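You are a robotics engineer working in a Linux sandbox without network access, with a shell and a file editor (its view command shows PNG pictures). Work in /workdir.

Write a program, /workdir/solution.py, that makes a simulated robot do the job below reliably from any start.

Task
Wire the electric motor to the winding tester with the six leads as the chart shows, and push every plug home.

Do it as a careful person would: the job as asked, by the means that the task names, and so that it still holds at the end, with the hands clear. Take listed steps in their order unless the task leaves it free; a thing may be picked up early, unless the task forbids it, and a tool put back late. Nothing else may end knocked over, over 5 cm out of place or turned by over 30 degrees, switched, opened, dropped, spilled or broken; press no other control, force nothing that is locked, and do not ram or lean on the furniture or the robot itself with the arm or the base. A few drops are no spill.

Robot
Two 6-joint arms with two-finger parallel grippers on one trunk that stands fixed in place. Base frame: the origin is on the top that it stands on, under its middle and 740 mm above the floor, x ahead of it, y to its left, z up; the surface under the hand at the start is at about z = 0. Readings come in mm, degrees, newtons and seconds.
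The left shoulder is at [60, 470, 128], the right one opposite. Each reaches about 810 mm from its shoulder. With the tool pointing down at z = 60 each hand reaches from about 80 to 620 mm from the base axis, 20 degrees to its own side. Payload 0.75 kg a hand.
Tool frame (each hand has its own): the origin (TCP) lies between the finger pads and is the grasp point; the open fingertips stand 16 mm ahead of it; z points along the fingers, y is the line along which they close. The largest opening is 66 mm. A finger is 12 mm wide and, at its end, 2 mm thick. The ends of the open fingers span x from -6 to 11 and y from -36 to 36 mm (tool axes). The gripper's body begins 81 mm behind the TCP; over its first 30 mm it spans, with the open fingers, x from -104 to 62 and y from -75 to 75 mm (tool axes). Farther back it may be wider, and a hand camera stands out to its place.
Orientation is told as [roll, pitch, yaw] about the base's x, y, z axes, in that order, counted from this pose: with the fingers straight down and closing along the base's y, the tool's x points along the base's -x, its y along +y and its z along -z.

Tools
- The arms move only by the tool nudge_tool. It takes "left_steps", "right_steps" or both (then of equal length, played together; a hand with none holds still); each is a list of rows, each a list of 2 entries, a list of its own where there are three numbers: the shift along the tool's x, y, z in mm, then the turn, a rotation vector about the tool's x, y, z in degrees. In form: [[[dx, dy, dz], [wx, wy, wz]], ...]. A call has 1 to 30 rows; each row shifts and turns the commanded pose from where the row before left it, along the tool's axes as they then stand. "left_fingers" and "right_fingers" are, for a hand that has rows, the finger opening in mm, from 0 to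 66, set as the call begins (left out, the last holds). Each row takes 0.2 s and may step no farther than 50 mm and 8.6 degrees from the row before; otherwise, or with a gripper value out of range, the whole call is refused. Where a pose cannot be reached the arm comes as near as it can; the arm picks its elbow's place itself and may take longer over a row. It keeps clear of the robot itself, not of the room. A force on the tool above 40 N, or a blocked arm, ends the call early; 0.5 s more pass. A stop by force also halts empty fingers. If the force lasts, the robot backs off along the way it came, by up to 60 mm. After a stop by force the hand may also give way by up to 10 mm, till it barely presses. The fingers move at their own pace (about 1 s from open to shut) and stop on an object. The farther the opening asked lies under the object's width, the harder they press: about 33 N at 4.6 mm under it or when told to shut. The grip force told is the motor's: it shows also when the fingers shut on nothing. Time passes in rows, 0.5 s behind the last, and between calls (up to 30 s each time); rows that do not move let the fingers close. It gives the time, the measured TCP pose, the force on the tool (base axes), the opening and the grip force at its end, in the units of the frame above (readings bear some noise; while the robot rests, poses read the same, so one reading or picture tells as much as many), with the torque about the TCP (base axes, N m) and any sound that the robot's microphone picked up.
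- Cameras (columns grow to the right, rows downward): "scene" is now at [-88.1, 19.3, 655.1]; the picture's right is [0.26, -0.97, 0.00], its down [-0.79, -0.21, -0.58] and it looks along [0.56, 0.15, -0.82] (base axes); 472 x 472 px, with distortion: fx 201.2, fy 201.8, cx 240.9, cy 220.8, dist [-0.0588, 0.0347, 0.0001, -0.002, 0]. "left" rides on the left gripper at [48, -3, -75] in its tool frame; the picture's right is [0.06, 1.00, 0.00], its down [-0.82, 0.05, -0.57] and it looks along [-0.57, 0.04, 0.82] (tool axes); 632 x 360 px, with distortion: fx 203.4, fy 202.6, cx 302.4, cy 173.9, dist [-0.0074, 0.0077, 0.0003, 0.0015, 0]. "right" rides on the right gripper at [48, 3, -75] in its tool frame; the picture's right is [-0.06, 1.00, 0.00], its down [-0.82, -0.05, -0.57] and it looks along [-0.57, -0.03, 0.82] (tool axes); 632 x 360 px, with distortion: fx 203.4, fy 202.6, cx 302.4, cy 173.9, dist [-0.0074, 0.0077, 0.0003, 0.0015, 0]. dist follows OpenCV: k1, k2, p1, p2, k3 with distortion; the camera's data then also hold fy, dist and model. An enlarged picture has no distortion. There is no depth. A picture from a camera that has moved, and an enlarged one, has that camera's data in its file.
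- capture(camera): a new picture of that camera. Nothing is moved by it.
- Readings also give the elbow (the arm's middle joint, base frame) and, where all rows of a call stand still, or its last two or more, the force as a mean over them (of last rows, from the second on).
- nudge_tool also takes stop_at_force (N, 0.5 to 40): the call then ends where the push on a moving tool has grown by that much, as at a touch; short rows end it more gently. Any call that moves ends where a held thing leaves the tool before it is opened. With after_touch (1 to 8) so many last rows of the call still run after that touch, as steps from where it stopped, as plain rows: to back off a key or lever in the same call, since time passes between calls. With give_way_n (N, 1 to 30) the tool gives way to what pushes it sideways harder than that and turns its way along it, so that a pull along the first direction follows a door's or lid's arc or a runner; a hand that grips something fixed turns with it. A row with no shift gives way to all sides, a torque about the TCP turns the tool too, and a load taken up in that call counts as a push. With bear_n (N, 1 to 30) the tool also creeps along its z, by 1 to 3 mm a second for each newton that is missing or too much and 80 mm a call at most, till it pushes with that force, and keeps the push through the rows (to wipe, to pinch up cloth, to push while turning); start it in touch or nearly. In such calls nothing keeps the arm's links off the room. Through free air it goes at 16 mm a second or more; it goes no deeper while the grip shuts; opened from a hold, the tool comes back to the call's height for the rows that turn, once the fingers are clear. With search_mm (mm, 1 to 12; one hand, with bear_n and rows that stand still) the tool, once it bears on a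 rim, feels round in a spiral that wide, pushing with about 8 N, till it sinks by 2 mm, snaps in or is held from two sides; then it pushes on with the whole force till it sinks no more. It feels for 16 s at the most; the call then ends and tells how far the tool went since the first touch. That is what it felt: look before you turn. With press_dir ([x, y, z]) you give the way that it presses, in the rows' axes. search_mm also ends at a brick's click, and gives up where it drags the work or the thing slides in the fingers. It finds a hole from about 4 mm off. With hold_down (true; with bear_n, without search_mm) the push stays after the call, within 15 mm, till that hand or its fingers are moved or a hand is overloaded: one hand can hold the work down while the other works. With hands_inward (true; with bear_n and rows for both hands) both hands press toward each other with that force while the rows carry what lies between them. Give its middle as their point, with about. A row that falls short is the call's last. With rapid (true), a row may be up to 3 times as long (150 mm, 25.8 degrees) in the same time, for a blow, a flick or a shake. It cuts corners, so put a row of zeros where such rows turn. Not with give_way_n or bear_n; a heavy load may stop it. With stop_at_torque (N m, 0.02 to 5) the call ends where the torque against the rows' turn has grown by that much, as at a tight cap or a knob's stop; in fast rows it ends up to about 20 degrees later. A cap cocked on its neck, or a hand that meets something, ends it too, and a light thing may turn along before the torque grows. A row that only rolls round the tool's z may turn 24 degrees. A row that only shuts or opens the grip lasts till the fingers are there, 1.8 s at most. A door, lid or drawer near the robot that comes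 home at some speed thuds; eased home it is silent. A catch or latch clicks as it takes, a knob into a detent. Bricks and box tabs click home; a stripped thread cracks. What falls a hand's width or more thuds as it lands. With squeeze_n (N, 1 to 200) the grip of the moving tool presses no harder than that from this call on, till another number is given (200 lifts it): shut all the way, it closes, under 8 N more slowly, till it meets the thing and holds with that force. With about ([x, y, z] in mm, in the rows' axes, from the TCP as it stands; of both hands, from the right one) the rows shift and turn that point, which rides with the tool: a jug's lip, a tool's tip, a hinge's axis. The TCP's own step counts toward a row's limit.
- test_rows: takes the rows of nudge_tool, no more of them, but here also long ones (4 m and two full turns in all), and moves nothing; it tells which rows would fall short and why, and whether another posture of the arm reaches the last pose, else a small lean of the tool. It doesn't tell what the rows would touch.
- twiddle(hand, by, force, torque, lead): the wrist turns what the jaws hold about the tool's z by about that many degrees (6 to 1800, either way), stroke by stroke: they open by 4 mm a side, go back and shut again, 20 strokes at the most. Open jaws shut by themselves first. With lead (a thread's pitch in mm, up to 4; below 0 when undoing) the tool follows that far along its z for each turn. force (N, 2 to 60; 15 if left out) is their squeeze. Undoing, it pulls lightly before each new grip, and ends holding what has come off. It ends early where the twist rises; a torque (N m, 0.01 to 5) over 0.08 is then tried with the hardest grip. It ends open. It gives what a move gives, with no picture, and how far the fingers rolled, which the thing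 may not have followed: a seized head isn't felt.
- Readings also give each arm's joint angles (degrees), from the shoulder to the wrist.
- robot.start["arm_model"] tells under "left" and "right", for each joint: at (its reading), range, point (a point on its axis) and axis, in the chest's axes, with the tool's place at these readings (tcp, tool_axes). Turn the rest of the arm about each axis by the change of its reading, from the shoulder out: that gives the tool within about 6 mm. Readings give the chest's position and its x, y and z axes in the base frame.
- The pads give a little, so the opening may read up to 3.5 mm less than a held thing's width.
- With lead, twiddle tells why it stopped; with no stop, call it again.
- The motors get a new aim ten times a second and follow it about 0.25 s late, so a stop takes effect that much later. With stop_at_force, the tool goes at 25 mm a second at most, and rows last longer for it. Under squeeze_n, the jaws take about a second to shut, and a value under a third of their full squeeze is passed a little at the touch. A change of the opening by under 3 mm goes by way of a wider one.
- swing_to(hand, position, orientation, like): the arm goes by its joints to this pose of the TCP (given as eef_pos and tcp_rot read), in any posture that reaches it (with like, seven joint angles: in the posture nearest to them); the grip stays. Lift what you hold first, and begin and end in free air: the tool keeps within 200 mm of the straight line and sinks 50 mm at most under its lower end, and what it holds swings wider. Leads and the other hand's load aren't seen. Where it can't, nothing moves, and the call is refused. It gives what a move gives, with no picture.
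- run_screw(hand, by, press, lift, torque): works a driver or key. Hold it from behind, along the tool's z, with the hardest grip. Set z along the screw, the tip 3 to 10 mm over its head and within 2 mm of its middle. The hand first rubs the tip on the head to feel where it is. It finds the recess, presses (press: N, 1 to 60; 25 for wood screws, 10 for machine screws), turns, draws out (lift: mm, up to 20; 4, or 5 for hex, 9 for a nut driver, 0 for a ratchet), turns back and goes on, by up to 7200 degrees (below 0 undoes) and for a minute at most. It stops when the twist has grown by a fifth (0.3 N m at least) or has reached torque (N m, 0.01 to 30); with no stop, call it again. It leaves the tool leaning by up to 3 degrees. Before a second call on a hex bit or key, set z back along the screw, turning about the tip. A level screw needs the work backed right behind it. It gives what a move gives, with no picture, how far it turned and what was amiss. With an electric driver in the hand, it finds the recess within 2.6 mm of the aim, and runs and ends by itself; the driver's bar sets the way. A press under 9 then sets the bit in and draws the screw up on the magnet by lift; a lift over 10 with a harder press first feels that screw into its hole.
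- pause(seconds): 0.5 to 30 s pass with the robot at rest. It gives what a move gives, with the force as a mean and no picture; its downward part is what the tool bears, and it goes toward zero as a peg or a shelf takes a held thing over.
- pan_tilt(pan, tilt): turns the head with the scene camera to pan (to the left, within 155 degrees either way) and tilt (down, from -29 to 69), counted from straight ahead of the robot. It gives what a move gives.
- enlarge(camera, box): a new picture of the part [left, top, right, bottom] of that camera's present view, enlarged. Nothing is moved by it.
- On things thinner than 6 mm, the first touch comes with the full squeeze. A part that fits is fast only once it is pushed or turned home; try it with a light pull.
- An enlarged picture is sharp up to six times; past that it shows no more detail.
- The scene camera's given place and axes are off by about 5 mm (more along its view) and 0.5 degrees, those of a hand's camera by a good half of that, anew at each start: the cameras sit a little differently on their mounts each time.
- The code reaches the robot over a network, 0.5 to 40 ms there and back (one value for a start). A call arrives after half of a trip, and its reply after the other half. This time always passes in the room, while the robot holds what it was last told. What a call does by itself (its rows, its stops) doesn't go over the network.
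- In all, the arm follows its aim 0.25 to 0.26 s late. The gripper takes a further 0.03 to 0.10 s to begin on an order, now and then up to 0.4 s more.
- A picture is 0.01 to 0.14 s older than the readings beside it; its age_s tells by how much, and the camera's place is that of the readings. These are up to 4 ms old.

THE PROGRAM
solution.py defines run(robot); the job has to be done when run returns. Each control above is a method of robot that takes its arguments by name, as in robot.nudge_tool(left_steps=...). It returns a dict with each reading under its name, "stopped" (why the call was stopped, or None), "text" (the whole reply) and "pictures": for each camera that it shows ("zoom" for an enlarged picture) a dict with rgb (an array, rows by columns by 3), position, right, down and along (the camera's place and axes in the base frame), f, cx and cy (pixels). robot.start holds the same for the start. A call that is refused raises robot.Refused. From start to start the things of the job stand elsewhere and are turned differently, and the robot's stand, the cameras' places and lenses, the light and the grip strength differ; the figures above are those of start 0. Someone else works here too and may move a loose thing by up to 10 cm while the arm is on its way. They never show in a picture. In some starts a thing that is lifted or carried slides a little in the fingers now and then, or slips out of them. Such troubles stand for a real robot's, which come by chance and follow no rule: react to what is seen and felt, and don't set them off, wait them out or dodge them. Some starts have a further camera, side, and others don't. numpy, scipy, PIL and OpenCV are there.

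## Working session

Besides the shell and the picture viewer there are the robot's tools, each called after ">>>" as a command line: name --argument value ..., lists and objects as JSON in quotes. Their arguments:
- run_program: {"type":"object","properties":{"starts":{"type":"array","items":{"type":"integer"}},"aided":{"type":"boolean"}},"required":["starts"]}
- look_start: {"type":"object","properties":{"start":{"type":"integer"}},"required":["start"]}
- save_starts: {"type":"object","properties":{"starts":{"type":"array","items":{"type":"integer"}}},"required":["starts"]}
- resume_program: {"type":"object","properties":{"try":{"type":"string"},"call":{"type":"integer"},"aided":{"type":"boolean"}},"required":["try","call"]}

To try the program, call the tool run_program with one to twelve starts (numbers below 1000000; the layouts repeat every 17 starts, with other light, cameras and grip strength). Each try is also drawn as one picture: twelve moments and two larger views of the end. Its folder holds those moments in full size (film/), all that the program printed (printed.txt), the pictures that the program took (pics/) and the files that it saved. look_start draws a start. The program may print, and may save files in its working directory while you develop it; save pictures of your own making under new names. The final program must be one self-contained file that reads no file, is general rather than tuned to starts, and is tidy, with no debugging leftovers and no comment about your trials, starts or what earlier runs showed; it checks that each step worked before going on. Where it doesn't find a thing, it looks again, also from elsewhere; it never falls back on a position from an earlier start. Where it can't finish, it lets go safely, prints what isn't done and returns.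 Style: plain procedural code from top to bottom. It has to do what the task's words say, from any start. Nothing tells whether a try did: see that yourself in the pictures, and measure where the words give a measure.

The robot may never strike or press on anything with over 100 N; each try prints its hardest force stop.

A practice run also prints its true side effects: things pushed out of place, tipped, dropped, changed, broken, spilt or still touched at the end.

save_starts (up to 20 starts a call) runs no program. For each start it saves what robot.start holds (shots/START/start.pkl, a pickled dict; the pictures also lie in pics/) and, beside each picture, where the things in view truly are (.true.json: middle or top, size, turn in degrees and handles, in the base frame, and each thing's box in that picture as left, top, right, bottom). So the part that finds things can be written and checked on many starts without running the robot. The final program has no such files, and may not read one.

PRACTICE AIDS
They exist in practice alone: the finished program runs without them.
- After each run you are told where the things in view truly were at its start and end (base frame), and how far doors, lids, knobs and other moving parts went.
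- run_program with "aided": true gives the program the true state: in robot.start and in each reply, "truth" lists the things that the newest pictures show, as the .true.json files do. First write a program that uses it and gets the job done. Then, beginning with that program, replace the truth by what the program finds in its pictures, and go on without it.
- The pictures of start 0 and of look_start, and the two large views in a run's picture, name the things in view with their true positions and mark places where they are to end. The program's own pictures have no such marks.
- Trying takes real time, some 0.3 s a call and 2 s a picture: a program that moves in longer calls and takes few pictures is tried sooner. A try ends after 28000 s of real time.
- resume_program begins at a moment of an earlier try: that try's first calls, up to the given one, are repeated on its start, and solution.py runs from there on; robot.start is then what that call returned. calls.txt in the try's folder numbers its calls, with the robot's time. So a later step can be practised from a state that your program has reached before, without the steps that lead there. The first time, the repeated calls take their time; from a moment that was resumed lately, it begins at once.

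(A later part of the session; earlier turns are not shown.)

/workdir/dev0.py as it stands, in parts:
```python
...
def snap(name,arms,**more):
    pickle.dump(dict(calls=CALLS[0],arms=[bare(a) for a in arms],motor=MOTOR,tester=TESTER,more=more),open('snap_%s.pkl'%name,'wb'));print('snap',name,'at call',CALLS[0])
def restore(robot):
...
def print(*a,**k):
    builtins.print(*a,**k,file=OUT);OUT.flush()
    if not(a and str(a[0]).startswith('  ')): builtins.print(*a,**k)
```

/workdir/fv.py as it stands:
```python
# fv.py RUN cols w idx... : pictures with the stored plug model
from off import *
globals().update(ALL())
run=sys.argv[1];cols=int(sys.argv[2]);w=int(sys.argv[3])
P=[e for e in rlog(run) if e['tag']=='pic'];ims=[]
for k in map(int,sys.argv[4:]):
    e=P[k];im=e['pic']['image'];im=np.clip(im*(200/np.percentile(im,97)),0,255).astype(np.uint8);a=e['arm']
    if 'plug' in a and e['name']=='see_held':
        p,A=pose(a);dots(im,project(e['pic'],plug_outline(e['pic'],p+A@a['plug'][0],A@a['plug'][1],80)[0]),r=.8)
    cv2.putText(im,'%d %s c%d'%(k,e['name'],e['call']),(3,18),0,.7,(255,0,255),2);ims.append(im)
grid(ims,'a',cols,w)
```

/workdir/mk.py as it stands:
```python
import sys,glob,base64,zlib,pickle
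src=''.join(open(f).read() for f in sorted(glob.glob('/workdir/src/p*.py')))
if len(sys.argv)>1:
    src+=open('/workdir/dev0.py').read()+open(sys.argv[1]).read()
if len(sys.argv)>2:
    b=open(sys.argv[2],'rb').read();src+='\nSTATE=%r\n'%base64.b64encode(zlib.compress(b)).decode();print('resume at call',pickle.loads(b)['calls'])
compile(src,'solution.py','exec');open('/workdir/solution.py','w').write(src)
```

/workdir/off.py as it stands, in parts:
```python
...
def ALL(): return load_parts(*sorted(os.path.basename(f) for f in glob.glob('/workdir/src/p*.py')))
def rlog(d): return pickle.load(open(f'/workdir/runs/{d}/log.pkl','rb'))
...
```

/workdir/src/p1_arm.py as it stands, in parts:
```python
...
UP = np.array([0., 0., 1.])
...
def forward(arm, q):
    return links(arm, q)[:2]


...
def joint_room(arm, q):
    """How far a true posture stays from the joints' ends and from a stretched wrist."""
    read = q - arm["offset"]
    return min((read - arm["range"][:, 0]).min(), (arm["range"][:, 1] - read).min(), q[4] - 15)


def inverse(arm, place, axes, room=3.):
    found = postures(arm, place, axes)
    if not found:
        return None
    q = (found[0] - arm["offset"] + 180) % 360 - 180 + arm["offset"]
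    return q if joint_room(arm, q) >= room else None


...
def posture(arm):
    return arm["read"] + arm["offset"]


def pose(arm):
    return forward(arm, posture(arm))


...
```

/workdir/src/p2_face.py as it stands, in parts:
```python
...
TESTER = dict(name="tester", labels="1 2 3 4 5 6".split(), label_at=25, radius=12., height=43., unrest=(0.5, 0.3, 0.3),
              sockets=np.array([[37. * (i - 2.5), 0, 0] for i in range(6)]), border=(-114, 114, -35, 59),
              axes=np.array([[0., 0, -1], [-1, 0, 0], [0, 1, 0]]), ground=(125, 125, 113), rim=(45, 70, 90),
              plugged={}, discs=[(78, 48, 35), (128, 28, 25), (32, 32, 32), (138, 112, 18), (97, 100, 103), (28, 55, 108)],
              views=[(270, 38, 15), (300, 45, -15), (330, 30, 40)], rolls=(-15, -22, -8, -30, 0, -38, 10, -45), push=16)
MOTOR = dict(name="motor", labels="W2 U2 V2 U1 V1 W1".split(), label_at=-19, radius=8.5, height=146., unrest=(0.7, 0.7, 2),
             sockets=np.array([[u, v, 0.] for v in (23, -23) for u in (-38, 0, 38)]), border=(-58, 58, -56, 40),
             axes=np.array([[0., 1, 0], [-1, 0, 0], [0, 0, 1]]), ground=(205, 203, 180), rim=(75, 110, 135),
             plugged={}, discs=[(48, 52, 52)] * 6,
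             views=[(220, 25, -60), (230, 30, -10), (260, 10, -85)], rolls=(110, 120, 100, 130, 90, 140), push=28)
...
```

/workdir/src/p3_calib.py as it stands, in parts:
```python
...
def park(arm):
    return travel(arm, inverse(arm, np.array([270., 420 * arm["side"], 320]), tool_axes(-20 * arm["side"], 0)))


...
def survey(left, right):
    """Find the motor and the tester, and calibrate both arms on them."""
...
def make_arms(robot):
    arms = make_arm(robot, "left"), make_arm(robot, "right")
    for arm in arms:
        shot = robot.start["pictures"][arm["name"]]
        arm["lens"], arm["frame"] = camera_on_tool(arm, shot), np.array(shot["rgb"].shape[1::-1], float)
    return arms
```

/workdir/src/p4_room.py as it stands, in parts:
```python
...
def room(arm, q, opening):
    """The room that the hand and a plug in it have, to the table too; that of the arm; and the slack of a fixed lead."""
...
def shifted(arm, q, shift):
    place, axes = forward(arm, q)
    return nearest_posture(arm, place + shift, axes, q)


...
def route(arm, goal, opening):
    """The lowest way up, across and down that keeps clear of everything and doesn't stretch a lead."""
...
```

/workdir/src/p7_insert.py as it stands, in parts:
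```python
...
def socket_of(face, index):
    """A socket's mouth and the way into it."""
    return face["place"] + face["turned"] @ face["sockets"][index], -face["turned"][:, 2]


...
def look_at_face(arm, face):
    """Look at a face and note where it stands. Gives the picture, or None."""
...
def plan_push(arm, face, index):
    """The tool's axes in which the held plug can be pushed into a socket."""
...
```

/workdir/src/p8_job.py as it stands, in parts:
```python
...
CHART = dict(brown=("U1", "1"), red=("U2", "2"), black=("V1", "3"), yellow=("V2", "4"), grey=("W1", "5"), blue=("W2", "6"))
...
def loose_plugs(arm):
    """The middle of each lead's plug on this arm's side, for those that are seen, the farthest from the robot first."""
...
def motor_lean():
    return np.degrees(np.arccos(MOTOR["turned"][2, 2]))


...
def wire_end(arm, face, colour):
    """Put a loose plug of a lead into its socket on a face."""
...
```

```bash
cd /workdir
ls; ls runs/029_start2; ls shots | head -30
```

```text
an1.py
an2.py
an3.py
cal.pkl
dev0.py
e1.py
e10.py
e11.py
e12.py
e13.py
e14.py
e15.py
e16.py
e17.py
e18.py
e19.py
e2.py
e20.py
e21.py
e22.py
e23.py
e3.py
e4.py
e5.py
e6.py
e7.py
e8.py
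e9.py
edges.pkl
faces.pkl
fr.pkl
fv.py
kin.py
lib0.py
mk.py
mont.py
obs.pkl
off.py
pics
runs
shots
solution.py
src
src_v018
start0
sv.py
t1.py
t10.py
t11.py
t12.py
t13.py
t14.py
t15.py
t16.py
t17.py
t18.py
t19.py
t2.py
t20.py
t21.py
t22.py
t23.py
t24.py
t25.py
t26.py
t27.py
t28.py
t29.py
t3.py
t30.py
t4.py
t5.py
t6.py
t7.py
t8.py
t9.py
v
vis.py
wv.py
calls.txt
film
film.png
log.pkl
out.txt
pics
printed.txt
snap_survey.pkl
solution.py
0
1
10
11
12
13
14
15
16
2
3
4
5
6
7
8
9
```

View /workdir/start0/pics/000_scene.png

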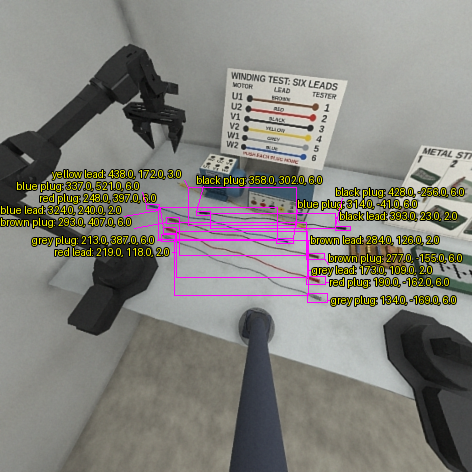

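```bash
cd /workdir && cat > e24.py <<'E'
def experiment(robot):
    L,R=make_arms(robot)
    survey(L,R);snap('survey',(L,R))
    print('lean %.2f'%motor_lean(),MOTOR['place'],TESTER['place'])
    seen=loose_plugs(R)
    for c in list(seen)+[c for c in CHART if c not in seen]:
        print(c,wire_end(R,TESTER,c),CALLS[0]);snap('t_'+c,(L,R))
    park(R)
    look_at_face(L,MOTOR)
    for c in ('yellow','grey','red','black','blue','brown'):
        print(c,wire_end(L,MOTOR,c),CALLS[0]);snap('m_'+c,(L,R))
    park(L)
E
sed -i "s/;print('snap',name,'at call',CALLS\[0\])/;print('   snap',name,'at call',CALLS[0])/" dev0.py
python mk.py e24.py
```

```text
(no output)
```

>>> run_program --starts '[1,3,4,6]'

```text
start 1: the program ran to its end; ended at 678 s after 618 calls; force stops 0; side effects: none; picture: runs/030_start1/film.png
truly, at the start (base frame, mm): grey lead middle [163.0, -51.0, 2.0]; grey plug middle [202.0, 228.0, 6.0], turned 171.0 degrees; grey plug middle [123.0, -329.0, 6.0], turned 171.0 degrees; red lead middle [217.0, 44.0, 2.0]; red plug middle [250.0, 323.0, 6.0], turned 172.0 degrees; red plug middle [185.0, -235.0, 6.0], turned 172.0 degrees; brown lead middle [270.0, 28.0, 2.0]; brown plug middle [282.0, 308.0, 6.0], turned 177.0 degrees; brown plug middle [261.0, -253.0, 6.0], turned 177.0 degrees; blue lead middle [315.0, -16.0, 2.0]; blue plug middle [319.0, 265.0, 6.0], turned 178.0 degrees; blue plug middle [316.0, -298.0, 6.0], turned 179.0 degrees; black lead middle [401.0, -29.0, 2.0]; black plug middle [402.0, 252.0, 6.0], turned 179.0 degrees; black plug middle [400.0, -310.0, 6.0], turned 179.0 degrees; yellow lead middle [337.0, 61.0, 2.0]
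truly, at the end (base frame, mm): grey lead middle [384.0, 4.0, 91.0]; grey plug middle [486.0, 127.0, 159.0], turned -70.0 degrees; grey plug middle [429.0, -144.0, 45.0], turned -97.0 degrees; red lead middle [407.0, 92.0, 94.0]; red plug middle [532.0, 165.0, 159.0], turned -71.0 degrees; red plug middle [440.0, -34.0, 45.0], turned -96.0 degrees; brown lead middle [377.0, 114.0, 92.0]; brown plug middle [486.0, 203.0, 159.0], turned -70.0 degrees; brown plug middle [444.0, 3.0, 45.0], turned -97.0 degrees; blue lead middle [222.0, -275.0, 11.0]; blue plug middle [102.0, -171.0, 6.0], turned 170.0 degrees; blue plug middle [425.0, -181.0, 45.0], turned -96.0 degrees; black lead middle [380.0, 61.0, 84.0]; black plug middle [486.0, 165.0, 159.0], turned -71.0 degrees; black plug middle [436.0, -70.0, 45.0], turned -97.0 degrees; yellow lead middle [413.0, 35.0, 82.0]
lean 0.10 [509.82 165.98 145.23] [448.63 -89.37  43.42]
black True 62
yellow True 101
blue True 140
brown True 194
red True 231
grey True 358
yellow True 395
grey True 429
red True 466
black True 534
blue False 582
brown True 617

start 3: the program ran to its end; ended at 566 s after 475 calls; force stops 0; side effects: none; picture: runs/030_start3/film.png
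truly, at the start (base frame, mm): grey lead middle [190.0, -38.0, 2.0]; grey plug middle [183.0, 243.0, 6.0], turned -180.0 degrees; grey plug middle [197.0, -319.0, 6.0], turned -180.0 degrees; red lead middle [223.0, 66.0, 2.0]; red plug middle [195.0, 346.0, 6.0], turned -175.0 degrees; red plug middle [251.0, -213.0, 6.0], turned -176.0 degrees; brown lead middle [288.0, 12.0, 2.0]; brown plug middle [289.0, 293.0, 6.0], turned 179.0 degrees; brown plug middle [289.0, -269.0, 6.0], turned 179.0 degrees; blue lead middle [328.0, 132.0, 2.0]; blue plug middle [354.0, 412.0, 6.0], turned 174.0 degrees; blue plug middle [303.0, -148.0, 6.0], turned 174.0 degrees; black lead middle [354.0, -38.0, 2.0]; black plug middle [352.0, 243.0, 6.0], turned 179.0 degrees; black plug middle [358.0, -319.0, 6.0], turned 179.0 degrees; yellow lead middle [409.0, -60.0, 2.0]
truly, at the end (base frame, mm): grey lead middle [385.0, -14.0, 86.0]; grey plug middle [494.0, 103.0, 159.0], turned -69.0 degrees; grey plug middle [439.0, -161.0, 45.0], turned -93.0 degrees; red lead middle [423.0, 71.0, 104.0]; red plug middle [540.0, 142.0, 159.0], turned -28.0 degrees; red plug middle [440.0, -50.0, 45.0], turned -91.0 degrees; brown lead middle [375.0, 87.0, 99.0]; brown plug middle [493.0, 179.0, 159.0], turned -70.0 degrees; brown plug middle [442.0, -13.0, 45.0], turned -92.0 degrees; blue lead middle [304.0, -15.0, 10.0]; blue plug middle [322.0, 252.0, 6.0], turned -16.0 degrees; blue plug middle [437.0, -198.0, 45.0], turned -92.0 degrees; black lead middle [390.0, 17.0, 91.0]; black plug middle [494.0, 141.0, 159.0], turned 66.0 degrees; black plug middle [440.0, -87.0, 45.0], turned -91.0 degrees; yellow lead middle [423.0, 5.0, 84.0]
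lean 0.19 [513.3  140.9  145.72] [ 449.31 -107.45   43.54]
yellow True 60
black True 93
blue True 126
brown True 163
red True 201
grey True 237
yellow True 275
grey True 308
red True 339
black True 372
blue False 440
brown True 474

start 4: the program ran to its end; ended at 617 s after 506 calls; force stops 1, the hardest at 41 N; side effects: none; picture: runs/030_start4/film.png
truly, at the start (base frame, mm): grey lead middle [174.0, -51.0, 2.0]; grey plug middle [167.0, 230.0, 6.0], turned -180.0 degrees; grey plug middle [182.0, -331.0, 6.0], turned -180.0 degrees; red lead middle [250.0, 133.0, 2.0]; red plug middle [272.0, 411.0, 6.0], turned 173.0 degrees; red plug middle [263.0, -147.0, 6.0], turned -177.0 degrees; brown lead middle [283.0, -9.0, 2.0]; brown plug middle [280.0, 271.0, 6.0], turned -176.0 degrees; brown plug middle [286.0, -289.0, 6.0], turned 180.0 degrees; blue lead middle [311.0, 77.0, 2.0]; blue plug middle [321.0, 357.0, 6.0], turned 177.0 degrees; blue plug middle [304.0, -204.0, 6.0], turned 177.0 degrees; black lead middle [351.0, 28.0, 2.0]; black plug middle [357.0, 309.0, 6.0], turned 178.0 degrees; black plug middle [346.0, -253.0, 6.0], turned 178.0 degrees; yellow lead middle [399.0, 47.0, 2.0]
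truly, at the end (base frame, mm): grey lead middle [363.0, -4.0, 88.0]; grey plug middle [458.0, 121.0, 159.0], turned -65.0 degrees; grey plug middle [414.0, -148.0, 45.0], turned -92.0 degrees; red lead middle [379.0, 78.0, 100.0]; red plug middle [500.0, 163.0, 159.0], turned -65.0 degrees; red plug middle [416.0, -37.0, 45.0], turned -92.0 degrees; brown lead middle [374.0, 100.0, 88.0]; brown plug middle [451.0, 197.0, 159.0], turned -20.0 degrees; brown plug middle [417.0, 0.0, 45.0], turned -92.0 degrees; blue lead middle [302.0, 16.0, 10.0]; blue plug middle [316.0, 290.0, 6.0], turned -11.0 degrees; blue plug middle [413.0, -185.0, 45.0], turned -92.0 degrees; black lead middle [389.0, 42.0, 82.0]; black plug middle [455.0, 159.0, 159.0], turned -66.0 degrees; black plug middle [415.0, -74.0, 45.0], turned -92.0 degrees; yellow lead middle [392.0, 9.0, 71.0]
lean 0.15 [476.71 156.8  146.01] [424.89 -97.07  43.34]
yellow False 59
black True 98
blue True 136
right hand: stopped in row 1 (right hand): the force on the tool passed its limit at 41 N (the readings are from after the stop); the commanded pose is now the measured one
brown True 179
red True 215
grey True 259
yellow True 300
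grey True 337
red True 373
black True 405
blue False 471
brown True 505

start 6: the program ran to its end; ended at 725 s after 621 calls; force stops 0; side effects: none; picture: runs/030_start6/film.png
truly, at the start (base frame, mm): grey lead middle [165.0, -97.0, 3.0]; grey plug middle [136.0, 181.0, 6.0], turned -177.0 degrees; grey plug middle [206.0, -374.0, 6.0], turned -175.0 degrees; red lead middle [169.0, 21.0, 4.0]; red plug middle [132.0, 297.0, 6.0], turned -175.0 degrees; red plug middle [196.0, -254.0, 6.0], turned -121.0 degrees; brown lead middle [179.0, 6.0, 3.0]; brown plug middle [227.0, 282.0, 6.0], turned 169.0 degrees; brown plug middle [131.0, -269.0, 6.0], turned 171.0 degrees; blue lead middle [271.0, 75.0, 4.0]; blue plug middle [270.0, 355.0, 6.0], turned 180.0 degrees; blue plug middle [279.0, -205.0, 6.0], turned -172.0 degrees; black lead middle [274.0, -13.0, 2.0]; black plug middle [289.0, 267.0, 6.0], turned 178.0 degrees; black plug middle [261.0, -293.0, 6.0], turned 179.0 degrees; yellow lead middle [317.0, -16.0, 2.0]
truly, at the end (base frame, mm): grey lead middle [321.0, 26.0, 103.0]; grey plug middle [427.0, 134.0, 159.0], turned 111.0 degrees; grey plug middle [366.0, -126.0, 45.0], turned -91.0 degrees; red lead middle [289.0, 150.0, 41.0]; red plug middle [246.0, 349.0, 8.0], turned -96.0 degrees; red plug middle [365.0, -15.0, 45.0], turned 90.0 degrees; brown lead middle [318.0, 132.0, 80.0]; brown plug middle [427.0, 209.0, 159.0], turned -68.0 degrees; brown plug middle [365.0, 22.0, 45.0], turned 91.0 degrees; blue lead middle [264.0, 43.0, 10.0]; blue plug middle [266.0, 319.0, 6.0], turned -6.0 degrees; blue plug middle [366.0, -163.0, 45.0], turned -91.0 degrees; black lead middle [342.0, 62.0, 85.0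]; black plug middle [427.0, 172.0, 159.0], turned 55.0 degrees; black plug middle [366.0, -52.0, 45.0], turned -91.0 degrees; yellow lead middle [356.0, 35.0, 83.0]
lean 0.25 [451.82 169.87 145.34] [377.65 -70.8   43.58]
yellow True 61
blue True 97
black True 133
grey True 174
red True 210
right hand: stopped in row 9 (right hand): the held thing left the tool; the commanded pose is now the measured one
brown True 264
yellow True 338
grey True 416
red False 484
black True 517
blue False 582
brown True 620
```

```bash
cd /workdir; grep -n -A28 "== motor blue 0" runs/030_start3/out.txt | cut -c1-170; echo; grep -n -A40 "== tester yellow 0" runs/030_start4/out.txt | cut -c1-170
```

```text
410:   == motor blue 0
411-      [pic 79 call 374]
412-   candidate 0.52 [314.5 251.5   6. ] 78.0
413-      [pic 80 call 375]
414-   on table 0.38 0.96 [315.49 254.63   6.45] 76 1
415-   on table 0.34 0.59 [314.01 248.82   6.17] -104 -1
416-   grasp 33.0 (28, 0, 0)
417-      [pic 81 call 377]
418-   on table 0.50 0.98 [314.8  256.27   6.14] 76 -1
419-   closed 10.7 [ 0.45 -0.51  2.  ] [-0.1 -2.6 15.8]
420-      [pic 82 call 382]
421-   held 0.98 [-23.35   0.05  27.58] [-50.84  -0.08  26.42] [-23.73   0.    27.11]
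422-   roll 110
423-   roll 110
424-      [pic 83 call 388]
425-   face 0.95 of 0.51 [ 0.75  0.24 -0.06] [-0.04 -0.05  0.02]
426-   == motor blue 1
427-      [pic 84 call 390]
428-   candidate 0.51 [315.5 249.5   6. ] 78.0
429-      [pic 85 call 391]
430-   on table 0.44 0.96 [316.75 253.09   6.36] 75 1
431-   on table 0.37 0.62 [315.21 247.32   6.08] -105 -2
432-   grasp 33.0 (28, 0, 0)
433-      [pic 86 call 393]
434-   on table 0.46 0.99 [316.33 254.02   6.19] 75 -1
435-   closed 10.7 [-0.55  0.72  2.16] [-1.5 -0.5 10.5]
436-      [pic 87 call 399]
437-   held 0.97 [-22.75   0.37  27.39] [-50.75   0.45  26.6 ] [-22.8    0.    26.83]
438-   roll 110

17:   == tester yellow 0
18-      [pic 12 call 29]
19-   candidate 0.45 [ 391.5 -233.5    6. ] 270.0
20-      [pic 13 call 30]
21-   on table 0.40 0.99 [ 391.35 -235.07    6.25] -92 0
22-   on table 0.33 0.60 [ 391.57 -229.04    6.03] 89 -2
23-   grasp 57.0 (18, np.int64(38), 0)
24-      [pic 14 call 33]
25-   on table 0.51 0.98 [ 391.32 -234.41    7.09] -91 -1
26-   closed 5.1 [0.78 1.14 2.13] [-2.6 -2.8  4. ]
27-   == tester yellow 1
28-      [pic 15 call 46]
29-   candidate 0.45 [ 269.5 -285.5    6. ] 354.0
30-      [pic 16 call 47]
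31-   on table 0.34 0.77 [ 270.52 -286.16    6.73] 0 13
32-   on table 0.26 0.45 [ 265.14 -285.27    8.32] 177 -13
33-   grasp 33.0 (28, 0, 0)
34-      [pic 17 call 49]
35-   on table 0.29 0.50 [ 269.87 -286.17   11.21] -1 -6
36-   == tester yellow 2
37-      [pic 18 call 51]
38-   candidate 0.44 [ 268.5 -285.5    6. ] 354.0
39-      [pic 19 call 52]
40-   on table 0.36 0.79 [ 271.27 -286.2     6.71] 0 12
41-   on table 0.28 0.48 [ 265.68 -285.84    6.22] 179 -5
42-   grasp 33.0 (28, 0, 0)
43-      [pic 20 call 54]
44-   on table 0.30 0.54 [ 271.35 -286.     11.8 ] -1 5
45-   == tester yellow 3
46-      [pic 21 call 56]
47-   candidate 0.42 [ 268.5 -285.5    6. ] 354.0
48-      [pic 22 call 57]
49-   on table 0.35 0.74 [ 271.03 -285.47    6.83] -1 12
50-   on table 0.28 0.48 [ 265.59 -284.44    8.47] -179 -12
51-   grasp 33.0 (28, 0, 0)
52-      [pic 23 call 59]
53-   on table 0.30 0.53 [ 271.28 -285.78   12.03] -1 5
54-yellow False 59
55-   snap t_yellow at call 59
56-   == tester black 0
57-      [pic 24 call 61]
```

View /workdir/runs/030_start3/film.png

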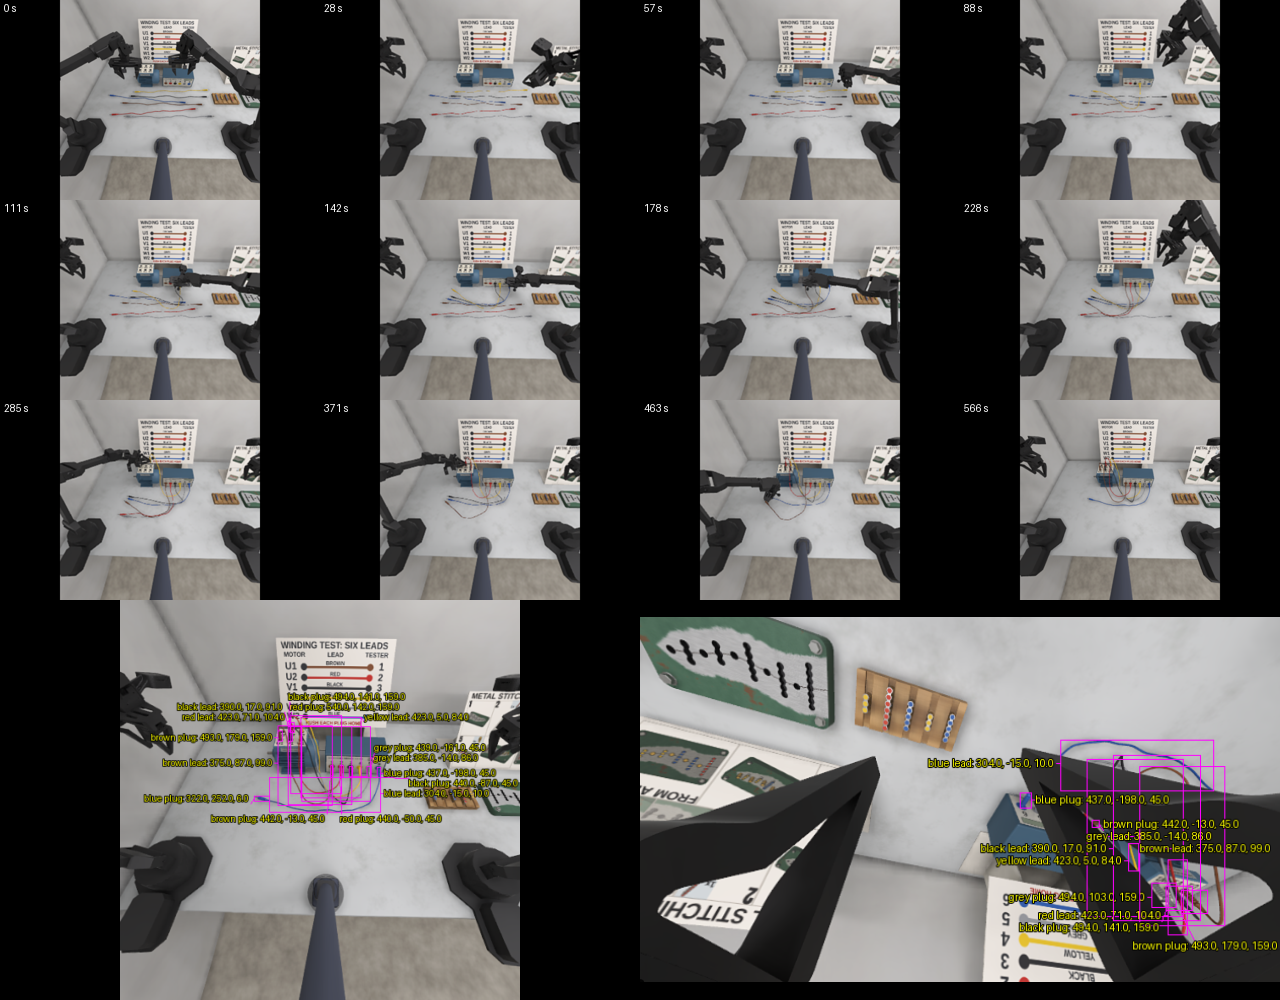

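```bash
cd /workdir && cat >> off.py <<'E'
def state_at(g,run,k):
    """arm and faces as at picture k"""
    import copy
    e=[e for e in rlog(run) if e['tag']=='pic'][k]
    for f,(p,A),pl in zip((g['MOTOR'],g['TESTER']),e['faces'],e['plugged']):
        f['place'],f['turned'],f['plugged']=p,A,pl
    g['note_surroundings']()
    return copy.deepcopy(e['arm']),e
E
cat > t31.py <<'E'
from off import *
g=ALL();globals().update(g);np.set_printoptions(precision=1,suppress=True,linewidth=200)
for run in ('030_start3','030_start4','030_start6','030_start1'):
    P=[e for e in rlog(run) if e['tag']=='pic']
    ks=[k for k,e in enumerate(P) if e['name']=='see_held' and e['hand']=='left' and len(e['plugged'][0])>=3 and 'brown' not in e['plugged'][0].values() and 'black' in e['plugged'][0].values()]
    if not ks: continue
    arm,e=state_at(g,run,ks[0])
    axes=plan_push(arm,MOTOR,0);m,into=socket_of(MOTOR,0)
    goal=inverse(arm,m-22*into-axes@arm['plug'][0],axes)
    print(run,ks[0],'start',pose(arm)[0],room(arm,posture(arm),11),'goal',forward(arm,goal)[0],room(arm,goal,11),arm['anchor'],route(arm,goal,11) is not None)
    for d in (40,90): print(d,room(arm,shifted(arm,goal,d*UP),11))
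    for d in (90,160,240): 
        for a in (0,60,130):
            q=shifted(arm,posture(arm),d*UP-[0,a,0]);print(d,a,room(arm,q,11),joint_room(arm,q).round(), np.min([room(arm,x,11) for x in np.linspace(q,shifted(arm,goal,40*UP),30)],0))
E
python t31.py; for s in 1 3 4 6; do echo START $s; grep -E "^   ==|gap|False|stopped" runs/030_start$s/out.txt | cut -c1-70 | paste -s -d'|' | sed 's/  */ /g'; done
```

```text
   roll 110
030_start3 82 start [313.5 254.9  58.8] [ 40.2 109.   33.2] goal [531.  191.3 201.6] [22.  72.7 28.3] [ 403.1 -198.7   43.6] False
40 [33.2 69.7 10. ]
90 [ 47.3  67.7 -16.6]
90 0 [97.8 79.  23.4] 37.0 [ 6.3 69.7 10. ]
90 60 [ 98.4 119.3  80.2] 32.0 [ 5.1 69.7 10. ]
90 130 [100.7 174.1 145. ] 25.0 [-1.2 69.7 10. ]
160 0 [140.3  68.3   3.8] 25.0 [12.8 68.3  3.8]
160 60 [134.3 111.4  57.9] 20.0 [ 4.7 69.7 10. ]
160 130 [138.1 173.4 118.6] 12.0 [-1.1 69.7 10. ]
240 0 [195.   71.6 -29.8] 11.0 [ 10.4  69.7 -29.8]
240 60 [188.5 120.4  20.2] 5.0 [ 3.3 69.7 10. ]
240 130 [183.6 210.6  75.1] -10.0 [ 6.2 69.7 10. ]
   roll 110
030_start4 96 start [311.8 278.5  61.2] [29.6 95.  25.1] goal [492.2 206.1 201.9] [21.7 60.9 26. ] [ 378.2 -188.3   43.2] False
40 [33.4 57.1  7.7]
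90 [ 49.8  54.3 -18.8]
90 0 [71.1 64.8 14.4] 36.0 [ 6.9 57.1  7.7]
90 60 [ 70.9 102.6  71.9] 32.0 [ 0.8 57.1  7.7]
90 130 [ 72.6 154.6 137.8] 25.0 [ 0.3 57.1  7.7]
160 0 [120.2  54.2  -5.6] 24.0 [15.1 54.2 -5.6]
160 60 [108.   93.9  49.1] 20.0 [ 7.6 57.1  7.7]
160 130 [113.6 151.4 110.9] 13.0 [-2.3 57.1  7.7]
240 0 [175.2  57.  -39.4] 10.0 [ 14.1  57.  -39.4]
240 60 [163.3 100.9  11.3] 5.0 [ 7.6 57.1  7.7]
240 130 [154.8 173.2  67.1] -5.0 [ 9.1 57.1  7.7]
   roll 110
030_start6 144 start [267.  306.3  61.6] [43.  64.2 22.9] goal [471.6 217.7 200.6] [22.  57.4 32.2] [ 333.3 -162.9   44. ] False
40 [44.1 54.  13.9]
90 [ 44.1  51.5 -12.7]
90 0 [88.7 28.2 12.5] 36.0 [ 7.7 28.2 12.5]
90 60 [87.6 66.6 70. ] 33.0 [ 5.9 54.  13.9]
90 130 [ 87.1 118.8 136.1] 28.0 [-0.5 54.  13.9]
160 0 [140.3  15.6  -7.4] 24.0 [14.2 15.6 -7.4]
160 60 [123.4  54.8  47.5] 21.0 [ 6.5 54.  13.9]
160 130 [123.4 110.4 109.3] 16.0 [ 0.2 54.  13.9]
240 0 [194.9  17.  -41. ] 9.0 [ 12.2  17.  -41. ]
240 60 [181.8  57.9   9.8] 6.0 [ 6.  54.   9.8]
240 130 [171.8 120.1  65.9] 0.0 [ 6.4 54.  13.9]
   roll 110
030_start1 143 start [272.2 266.4  59.4] [ 40.7  74.7 187.4] goal [529.2 214.2 199.8] [ 21.8  67.4 174.3] [413.8   6.8  44. ] True
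40 [ 33.2  64.9 147.8]
90 [ 45.1  63.2 111. ]
90 0 [130.7  36.2 171.9] 42.0 [  3.3  36.2 147.8]
90 60 [130.7  80.1 216.4] 39.0 [  2.4  64.9 147.8]
90 130 [130.7 136.6 258.5] 33.0 [ -0.4  64.9 147.8]
160 0 [182.3  22.3 142.8] 30.0 [  9.7  22.3 142.8]
160 60 [172.3  67.8 182.7] 27.0 [  4.   64.9 147.8]
160 130 [172.3 129.1 219.1] 21.0 [ -2.   64.9 147.8]
240 0 [221.4  23.3  96. ] 16.0 [ 9.4 23.3 96. ]
240 60 [214.8  71.4 130.4] 12.0 [  5.   64.9 130.4]
240 130 [212.  141.4 160.5] 5.0 [  4.3  64.9 147.8]
START 1
 == tester black 0| gap 0.47 [-0.5 -1. -0.5]| == tester yellow 0| gap 0.49 [-0. -0. -0.5]| == tester blue 0| gap 0.46 [-0.5 1. 2. ]| == tester brown 0| gap 0.45 [-0.5 -0.5 0. ]| == tester red 0| gap 0.48 [0.5 0.5 1. ]| == tester grey 0| == tester grey 1| gap 0.33 [ 0.5 -1. -2. ]| == motor yellow 0| gap 0.53 [ 1. 0.5 -1. ]| == motor grey 0| gap 0.51 [-1. -0.5 1.5]| == motor red 0| gap 0.61 [0. 0. 0.]| == motor black 0| == motor black 1| == motor black 2| gap 0.63 [-0.5 -0. 1. ]| == motor blue 0| == motor blue 1| == motor blue 2| == motor blue 3|blue False 582| == motor brown 0| gap 0.60 [-0.5 -0.5 2. ]
START 3
 == tester yellow 0| gap 0.52 [-0. 1. 2.5]| == tester black 0| gap 0.55 [ 0. -1. 0.]| == tester blue 0| gap 0.52 [-0.5 0.5 2. ]| == tester brown 0| gap 0.51 [0.5 0.5 0.5]| == tester red 0| gap 0.54 [ 0. -0.5 0.5]| == tester grey 0| gap 0.32 [-0.5 1. 1. ]| == motor yellow 0| gap 0.52 [-0.5 -0.5 0.5]| == motor grey 0| gap 0.52 [-1. -0.5 2. ]| == motor red 0| gap 0.58 [0. 0. 0.]| == motor black 0| gap 0.55 [-1. -0.5 2. ]| == motor blue 0| == motor blue 1| == motor blue 2| == motor blue 3|blue False 440| == motor brown 0| gap 0.59 [-1. -0.5 3. ]
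START 4
 == tester yellow 0| == tester yellow 1| == tester yellow 2| == tester yellow 3|yellow False 59| == tester black 0| gap 0.52 [ 0. -1. -0.5]| == tester blue 0| gap 0.51 [-0. -1. -0.5]| == tester brown 0|right hand: stopped in row 1 (right hand): the force on the tool passe| == tester brown 1| gap 0.48 [0.5 0.5 0.5]| == tester red 0| gap 0.51 [-0.5 -1. -0.5]| == tester grey 0| gap 0.32 [-0.5 1. 1. ]| == motor yellow 0| gap 0.52 [ 1. 0.5 -1. ]| == motor grey 0| gap 0.52 [-1. -0.5 1.5]| == motor red 0| gap 0.57 [0. 0. 0.]| == motor black 0| gap 0.53 [-0.5 -0. 0.5]| == motor blue 0| == motor blue 1| == motor blue 2| == motor blue 3|blue False 471| == motor brown 0| gap 0.58 [-1. -0.5 2.5]
START 6
 == tester yellow 0| gap 0.52 [-0. 0.5 1. ]| == tester blue 0| gap 0.50 [-0.5 0.5 1. ]| == tester black 0| gap 0.54 [-0.5 -1. -1. ]| == tester grey 0| gap 0.33 [-0.5 1. 0.5]| == tester red 0| gap 0.54 [0.5 0.5 0.5]| == tester brown 0|right hand: stopped in row 9 (right hand): the held thing left the too| == tester brown 1| gap 0.49 [0.5 0.5 0.5]| == motor yellow 0| gap 0.51 [-0.5 -0.5 1. ]| == motor grey 0| == motor grey 1| gap 0.50 [-1. -0.5 1.5]| == motor red 0| == motor red 1| == motor red 2| == motor red 3|red False 484| == motor black 0| gap 0.57 [-1. -0.5 1.5]| == motor blue 0| == motor blue 1| == motor blue 2| == motor blue 3|blue False 582| == motor brown 0| gap 0.58 [-0.5 -0.5 1.5]
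```

```bash
cd /workdir && sed -n '/== tester grey 0/,/snap t_grey/p' runs/030_start1/out.txt | cut -c1-130 | head -190
```

```text
   == tester grey 0
      [pic 48 call 233]
   candidate 0.26 [ 160.5 -140.5    6. ] 264.0
      [pic 49 call 234]
   on table 0.14 0.20 [ 159.77 -122.24    5.92] -96 -1
   on table 0.17 0.22 [ 161.43 -128.65    8.29] 82 -8
   candidate 0.25 [ 164.5 -108.5    6. ] 84.0
      [pic 50 call 235]
   on table 0.19 0.23 [162.31 -90.22   8.11] 91 -9
   on table 0.19 0.21 [ 162.91 -101.49    8.08] -90 -10
   candidate 0.24 [ 138.5 -206.5    6. ] 84.0
      [pic 51 call 236]
   on table 0.16 0.18 [ 142.2  -219.58    6.11] 92 -2
   on table 0.16 0.19 [ 138.79 -223.9     5.99] -95 1
      [pic 52 call 238]
   candidate 0.53 [ 126.5 -329.5    6. ] 258.0
      [pic 53 call 239]
   on table 0.26 0.73 [ 126.17 -331.19    6.42] -98 -3
   on table 0.21 0.48 [ 126.8  -325.35    6.09] 82 -1
   grasp 33.0 (28, -8, 0)
      [pic 54 call 241]
   on table 0.41 0.83 [ 126.78 -330.11    7.76] -98 -1
   closed 10.7 [-0.23 -1.28  0.51] [1.4 0.  5.7]
      [pic 55 call 249]
   held 0.87 [-22.32   0.08  26.76] [-50.62   0.35  26.86] [-22.36   0.    25.84]
   roll -15
      [pic 56 call 251]
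   face 1.00 of 0.62 [0.28 0.54 0.13] [-0.03 -0.15 -0.01]
   roll -15
   roll -15
      [pic 57 call 254]
   held 0.74 [-22.34  -0.11  27.06] [-50.68  -0.    26.73] [-22.32   0.08  26.76]
   held again 0.88 [-20.95  -0.52  30.26] [-48.83  -0.45  29.98]
   socket 0.40 [ 0.4 -0.   0. ]
   rim 0.74 [ 0.01 -0.14 -0.24]
   rim 0.74 [ 0.   -0.01 -0.02]
      [pic 58 call 257]
   held 0.89 [-20.72  -0.49  30.22] [-48.62  -0.45  30.32] [-20.95  -0.52  30.26]
   socket 0.35 [ 0.4 -0.4 -0. ]
   rim 0.50 [ 0.02  0.04 -0.02]
   rim 0.49 [ 0.   -0.01 -0.02]
   push 0.0 [-0.01 -0.87 -1.95] [-0.01 -0.1   0.42] -2.4001479488866804 
   push 1.3 [ 0.44 -0.02 -0.36] [-0.03 -0.31  0.38] -3.6786156326141617 
   push 1.9 [ 1.04 -1.18 -0.13] [-0.08 -0.96  0.81] -5.95334610893087 
   push 4.6 [ 0.48 -1.02  0.53] [-0.12 -1.32  1.24] -5.844170061592157 
   push 6.6 [ 0.51 -1.05  0.64] [-0.15 -1.71  1.68] -11.23903949818509 
   push 7.0 [ 0.43 -1.13  0.68] [-0.18 -2.06  2.17] -8.440094623096709 
   push 7.0 [ 0.42 -1.01  0.8 ] [-0.21 -2.39  2.61] -8.774089789959907 
   push 0.0 [-0.02  0.46  1.97] [-0.   -0.04  0.23] -3.366487050333507 
   push 0.3 [-1.57  0.57  5.14] [0.06 0.66 0.71] -2.919063397087113 
   push 0.1 [-0.17  0.56  7.93] [0.07 0.7  1.01] -3.012311619144332 
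   roll -15
      [pic 59 call 272]
   held 0.89 [-20.42  -0.55  30.43] [-48.21  -0.54  30.97] [-20.72  -0.49  30.22]
   socket 0.37 [ 0.8 -0.2  0. ]
   rim 0.51 [-0.08 -0.02 -0.16]
   rim 0.51 [-0.02  0.01  0.02]
   push 0.0 [-0.52  0.13 -2.31] [0.03 0.28 0.01] -1.9728226802449236 
   push 0.2 [-0.11  0.25 -0.93] [ 0.03  0.36 -0.1 ] -4.605393509923481 
   push 1.2 [ 0.16 -0.44 -0.68] [0.02 0.24 0.1 ] -4.972341745029989 
   push 3.8 [ 0.3  -0.7  -0.41] [0.  0.  0.4] -6.933853362997374 
   push 6.4 [ 0.4  -0.58 -0.1 ] [-0.02 -0.26  0.63] -11.184678840014184 
   push 7.0 [ 0.5  -0.57 -0.05] [-0.05 -0.58  0.84] -7.3985649530017845 
   push 7.0 [ 0.39 -0.68 -0.01] [-0.07 -0.85  1.12] -8.947374185943994 
   push 0.0 [-0.43  1.81  2.93] [ 0.   -0.01  0.93] -3.257851877371083 
   push 0.1 [-0.78  1.09  6.23] [0.03 0.25 1.57] -3.2456665903255573 
   roll -15
      [pic 60 call 287]
   held 0.85 [-20.28  -0.55  30.55] [-48.01  -0.61  31.27] [-20.42  -0.55  30.43]
   socket 0.33 [ 0.4 -0.8 -0. ]
   rim 0.42 [0.05 0.02 0.04]
   rim 0.42 [ 0.01 -0.01 -0.02]
   push 0.0 [ 0.72  1.66 -1.7 ] [-0.01 -0.12 -0.89] -3.061788556857035 
   push 0.0 [ 0.25 -0.53 -0.39] [-0.03 -0.31 -0.67] -3.2511378276555667 
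   push 1.0 [ 0.28 -0.54  0.08] [-0.05 -0.51 -0.44] -4.720173580467109 
   push 3.3 [ 0.96 -0.71  0.48] [-0.1  -1.07 -0.23] -8.138296984504285 
   push 5.7 [ 0.46 -0.96  0.63] [-0.13 -1.41  0.17] -7.2910581712874585 
   push 7.0 [ 0.51 -1.01  0.89] [-0.16 -1.8   0.59] -9.219769257328371 
   push 7.0 [ 0.45 -0.96  0.89] [-0.19 -2.14  1.  ] -9.55367401715414 
   push 0.0 [-0.    0.68  1.81] [-0.01 -0.08  0.33] -3.1376429483349195 
   push 0.4 [-0.71  0.6   5.21] [0.02 0.22 0.72] -3.4469384543734134 
   push 0.0 [0.87 0.15 8.26] [-0.01 -0.18  0.69] -2.8118235728270324 
      [pic 61 call 306]
   face 1.00 of 0.74 [-0.28  0.36  0.06] [0.03 0.04 0.06]
   == tester grey 1
      [pic 62 call 308]
   candidate 0.39 [ 101.5 -240.5    6. ] 114.0
      [pic 63 call 309]
   on table 0.18 0.32 [ 100.5  -245.01    8.28] 109 -10
   on table 0.18 0.33 [ 107.37 -260.43    5.79] -72 2
   candidate 0.38 [ 111.5 -144.5    6. ] 264.0
      [pic 64 call 310]
   on table 0.17 0.21 [ 114.22 -129.73    5.74] -95 0
   on table 0.19 0.40 [ 109.49 -165.26    5.79] 83 2
   candidate 0.27 [ 115.5 -105.5    6. ] 78.0
      [pic 65 call 311]
   on table 0.17 0.20 [113.35 -91.72   6.04] 85 3
   on table 0.17 0.21 [ 112.59 -109.6     7.93] -98 -9
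      [pic 66 call 313]
   candidate 0.55 [ 128.5 -328.5    6. ] 282.0
      [pic 67 call 314]
   on table 0.20 0.62 [ 128.58 -330.62    5.87] -72 2
   on table 0.17 0.46 [ 127.8  -324.74    8.08] 110 -8
   candidate 0.30 [ 102.5 -246.5    6. ] 114.0
      [pic 68 call 315]
   on table 0.22 0.37 [ 100.1  -244.24    8.1 ] 110 -8
   on table 0.21 0.38 [ 107.69 -266.25    6.01] -69 3
   candidate 0.28 [ 121.5 -300.5    6. ] 96.0
      [pic 69 call 316]
   on table 0.16 0.45 [ 125.81 -313.71    8.22] 105 -14
   on table 0.14 0.38 [ 127.4  -323.19    8.05] -81 -8
      [pic 70 call 318]
   candidate 0.31 [117.5 -63.5   6. ] 258.0
      [pic 71 call 319]
   on table 0.14 0.21 [120.36 -42.72   7.95] -106 -10
   on table 0.15 0.20 [123.64 -50.03   6.08] 88 -1
   candidate 0.29 [134.5  22.5   6. ] 246.0
      [pic 72 call 320]
   on table 0.13 0.15 [133.06   5.93   8.13] -110 -10
   on table 0.14 0.14 [132.92  19.01   8.23] 72 -8
   candidate 0.25 [126.5 -23.5   6. ] 264.0
      [pic 73 call 321]
   on table 0.14 0.20 [119.25 -41.61   6.  ] -101 1
   on table 0.17 0.17 [124.47 -18.49   6.04] 81 0
      [pic 74 call 323]
   candidate 0.47 [ 127.5 -329.5    6. ] 282.0
      [pic 75 call 324]
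   on table 0.24 0.85 [ 128.3  -329.8     8.62] -74 -3
   on table 0.21 0.58 [ 126.36 -324.86    6.31] 106 3
   grasp 33.0 (28, 0, 0)
      [pic 76 call 326]
   on table 0.36 0.81 [ 128.36 -329.91    7.55] -73 -1
   closed 10.7 [ 0.67 -0.79  0.45] [0.2 2.9 9.2]
      [pic 77 call 333]
   held 0.92 [-22.17  -0.41  25.69] [-50.63  -0.36  26.83] [-23.17   0.    25.1 ]
   roll -15
      [pic 78 call 335]
   face 1.00 of 0.61 [-0.06 -0.31 -0.18] [ 0.03  0.   -0.09]
   roll -15
   roll -15
      [pic 79 call 338]
   held 0.80 [-22.15  -0.6   25.6 ] [-50.78  -0.72  26.53] [-22.17  -0.41  25.69]
   socket 0.39 [ 0.6 -0.   0. ]
   rim 0.61 [-0.1  -0.08 -0.45]
   rim 0.62 [-0.01 -0.05 -0.13]
   push 0.0 [ 0.93  1.53 -1.57] [-0.03 -0.24 -0.85] -2.227534748512944 
   push 0.3 [-0.12  2.07 -0.04] [-0.    0.08 -1.84] -2.085071336917754 
   push 1.0 [-0.03  1.18  2.86] [ 0.01  0.23 -2.41] -4.182415864892966 
   push 0.0 [0.07 0.78 5.08] [ 0.01  0.27 -2.81] -7.293407095158316 
   push 0.0 [0.14 0.27 8.  ] [ 0.    0.19 -2.97] -5.875919710843779 
   push 0.0 [0.12 0.52 9.87] [-0.    0.14 -3.25] -5.943851272053105 
   push 0.2 [-0.05  0.27 10.56] [-0.    0.13 -3.39] -8.38751412471986 
   push 2.2 [-0.06  0.23 11.08] [-0.    0.12 -3.51] -11.08969773297743 
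   push 4.4 [ 0.22  0.29 11.95] [-0.02 -0.01 -3.7 ] -12.462326642089065 
   push 6.1 [ 0.23  0.21 12.49] [-0.03 -0.17 -3.85] -14.480408462224238 
   push 8.3 [ 0.02  0.39 15.69] [-0.04 -0.23 -4.07] -13.234847328372522 snap
      [pic 80 call 358]
   face 0.99 of 0.71 [ 0.34 -0.05  0.77] [0.03 0.   0.04]
   gap 0.33 [ 0.5 -1.  -2. ]
grey True 358
   snap t_grey at call 358
```

```bash
cd /workdir && python fv.py 030_start1 3 520 52 54 55 57 58 79
```

```text
(no output)
```

View /workdir/v/a.png

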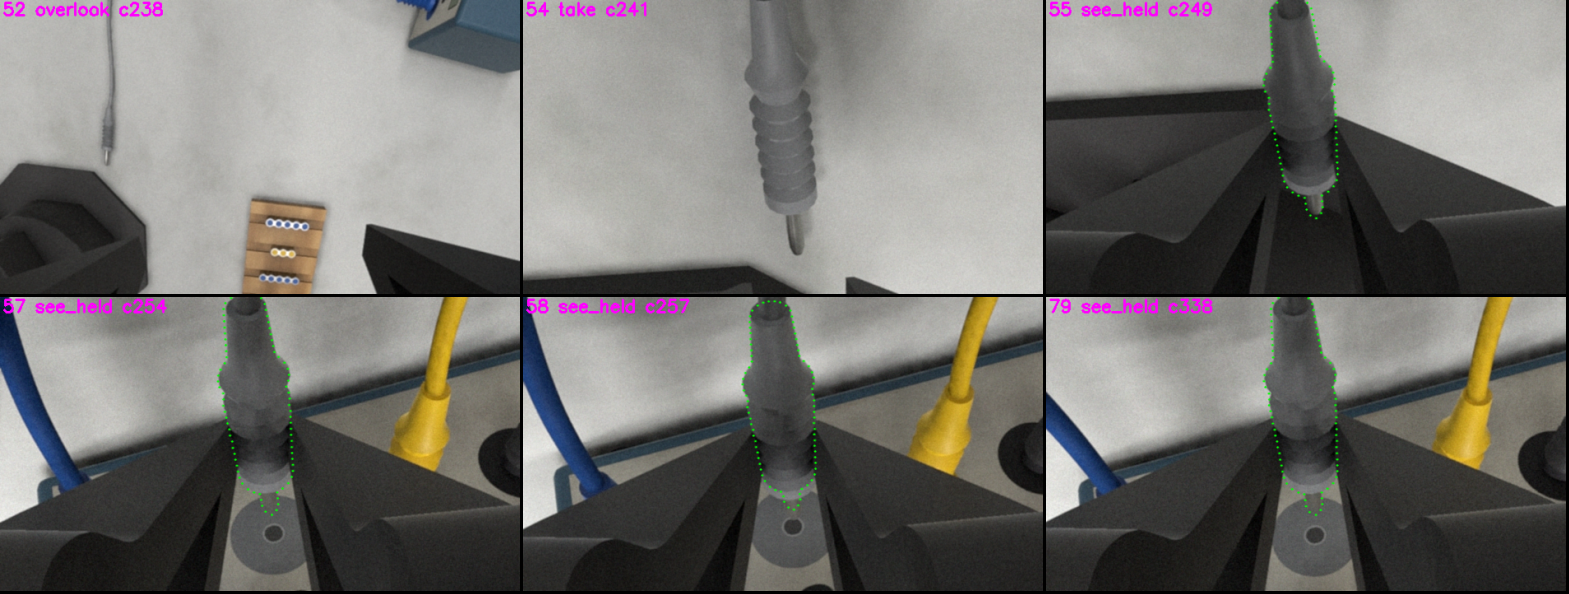

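```bash
cd /workdir && cat > lg.sh <<'E'
# lg.sh RUN from to : short log
sed -n "/$2/,/$3/p" runs/$1/out.txt | grep -v "rim \|roll" | sed 's/\[pic \([0-9]*\) call \([0-9]*\)\]/p\1c\2/; s/  */ /g; s/\(\.[0-9][0-9]\)[0-9]*/\1/g; s/np.int64//g' | awk '/^ p[0-9]/{printf "%s",$0;next}{print}' | cut -c1-140 | awk '/^ push/{n++; if(n%3==1||/snap/)print; next}{n=0;print}'
E
bash lg.sh 030_start1 "== motor black 0" "== motor blue 2"
```

```text
 == motor black 0
 p100c468 candidate 0.57 [391.5 239.5 6. ] 30.0
 p101c469 on table 0.46 0.95 [391.95 239.55 5.22] 34 3
 on table 0.40 0.64 [386.89 236.22 5.31] -146 -4
 grasp 33.0 (28, 0, 0)
 p102c471 on table 0.56 0.95 [391.72 236.98 7.06] 33 -1
 closed 10.7 [ 0.43 -1.39 -0.04] [-0.6 -2.9 10.3]
 p103c476 held 0.99 [-24.5 -0.98 25.72] [-50.93 -0.43 26.25] [-24.7 0. 25.29]
 p104c482 face 0.97 of 0.62 [0.05 0.1 0.24] [ 0.1 -0.03 0.07]
 == motor black 1
 p105c484 candidate 0.53 [391.5 241.5 6. ] 30.0
 p106c485 on table 0.44 0.95 [393.31 242.02 6.78] 33 0
 on table 0.35 0.63 [388.5 238.66 5.49] -146 -5
 grasp 33.0 (28, 0, 0)
 p107c487 on table 0.50 0.94 [393.5 240.29 6.94] 33 -1
 closed 10.7 [ 0.78 0.65 -0. ] [-0.4 -0.3 5.3]
 p108c492 held 0.95 [-23.29 -0.74 25.38] [-50.78 -0.02 26.55] [-23.36 0. 24.68]
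 p109c498 face 0.97 of 0.62 [ 0.06 0.16 -0.04] [0.01 0.01 0.01]
 == motor black 2
 p110c500 candidate 0.57 [392.5 244.5 6. ] 30.0
 p111c501 on table 0.42 0.95 [392.96 245.11 6.85] 32 0
 on table 0.37 0.59 [388.1 241.81 5.42] -147 -5
 grasp 33.0 (28, 0, 0)
 p112c503 on table 0.52 0.95 [392.86 242.97 6.89] 33 -1
 closed 10.7 [0.66 0.58 0.49] [ 0. -0.6 4.4]
 p113c509 held 0.94 [-22.9 -0.78 25.76] [-50.63 -0.1 26.84] [-23.21 0. 25.15]
 p114c512 held 0.85 [-22.79 -0.93 25.32] [-50.73 -0.35 26.63] [-22.9 -0.78 25.76]
 socket 0.63 [-0.4 0.8 -0. ]
 push 0.0 [ 0.42 0.22 -2.11] [ 0.23 -0.04 -0. ] -1.49 
 push 1.2 [-0.67 -0.21 2.43] [-0.12 -0.79 0. ] -5.08 
 push 4.2 [-0.45 0.08 9.2 ] [-0.63 -0.89 0. ] -4.00 
 push 7.0 [-0.54 -0.25 10.98] [-1.31 -1. 0. ] -9.99 
 push 13.4 [-0.21 -0.15 12.57] [-1.68 -0.88 0.01] -14.40 
 push 15.8 [-0.02 0.16 16.63] [-1.61 -0.94 0. ] -16.59 snap
 p115c534 face 0.95 of 0.53 [ 0.09 -0.05 0.16] [-0.03 -0. -0.03]
 gap 0.63 [-0.5 -0. 1. ]
black True 534
 snap m_black at call 534
 == motor blue 0
 p116c536 p117c538 p118c540 p119c542 p120c544 p121c546 == motor blue 1
 p122c548 p123c550 p124c552 p125c554 p126c556 p127c558 == motor blue 2
```

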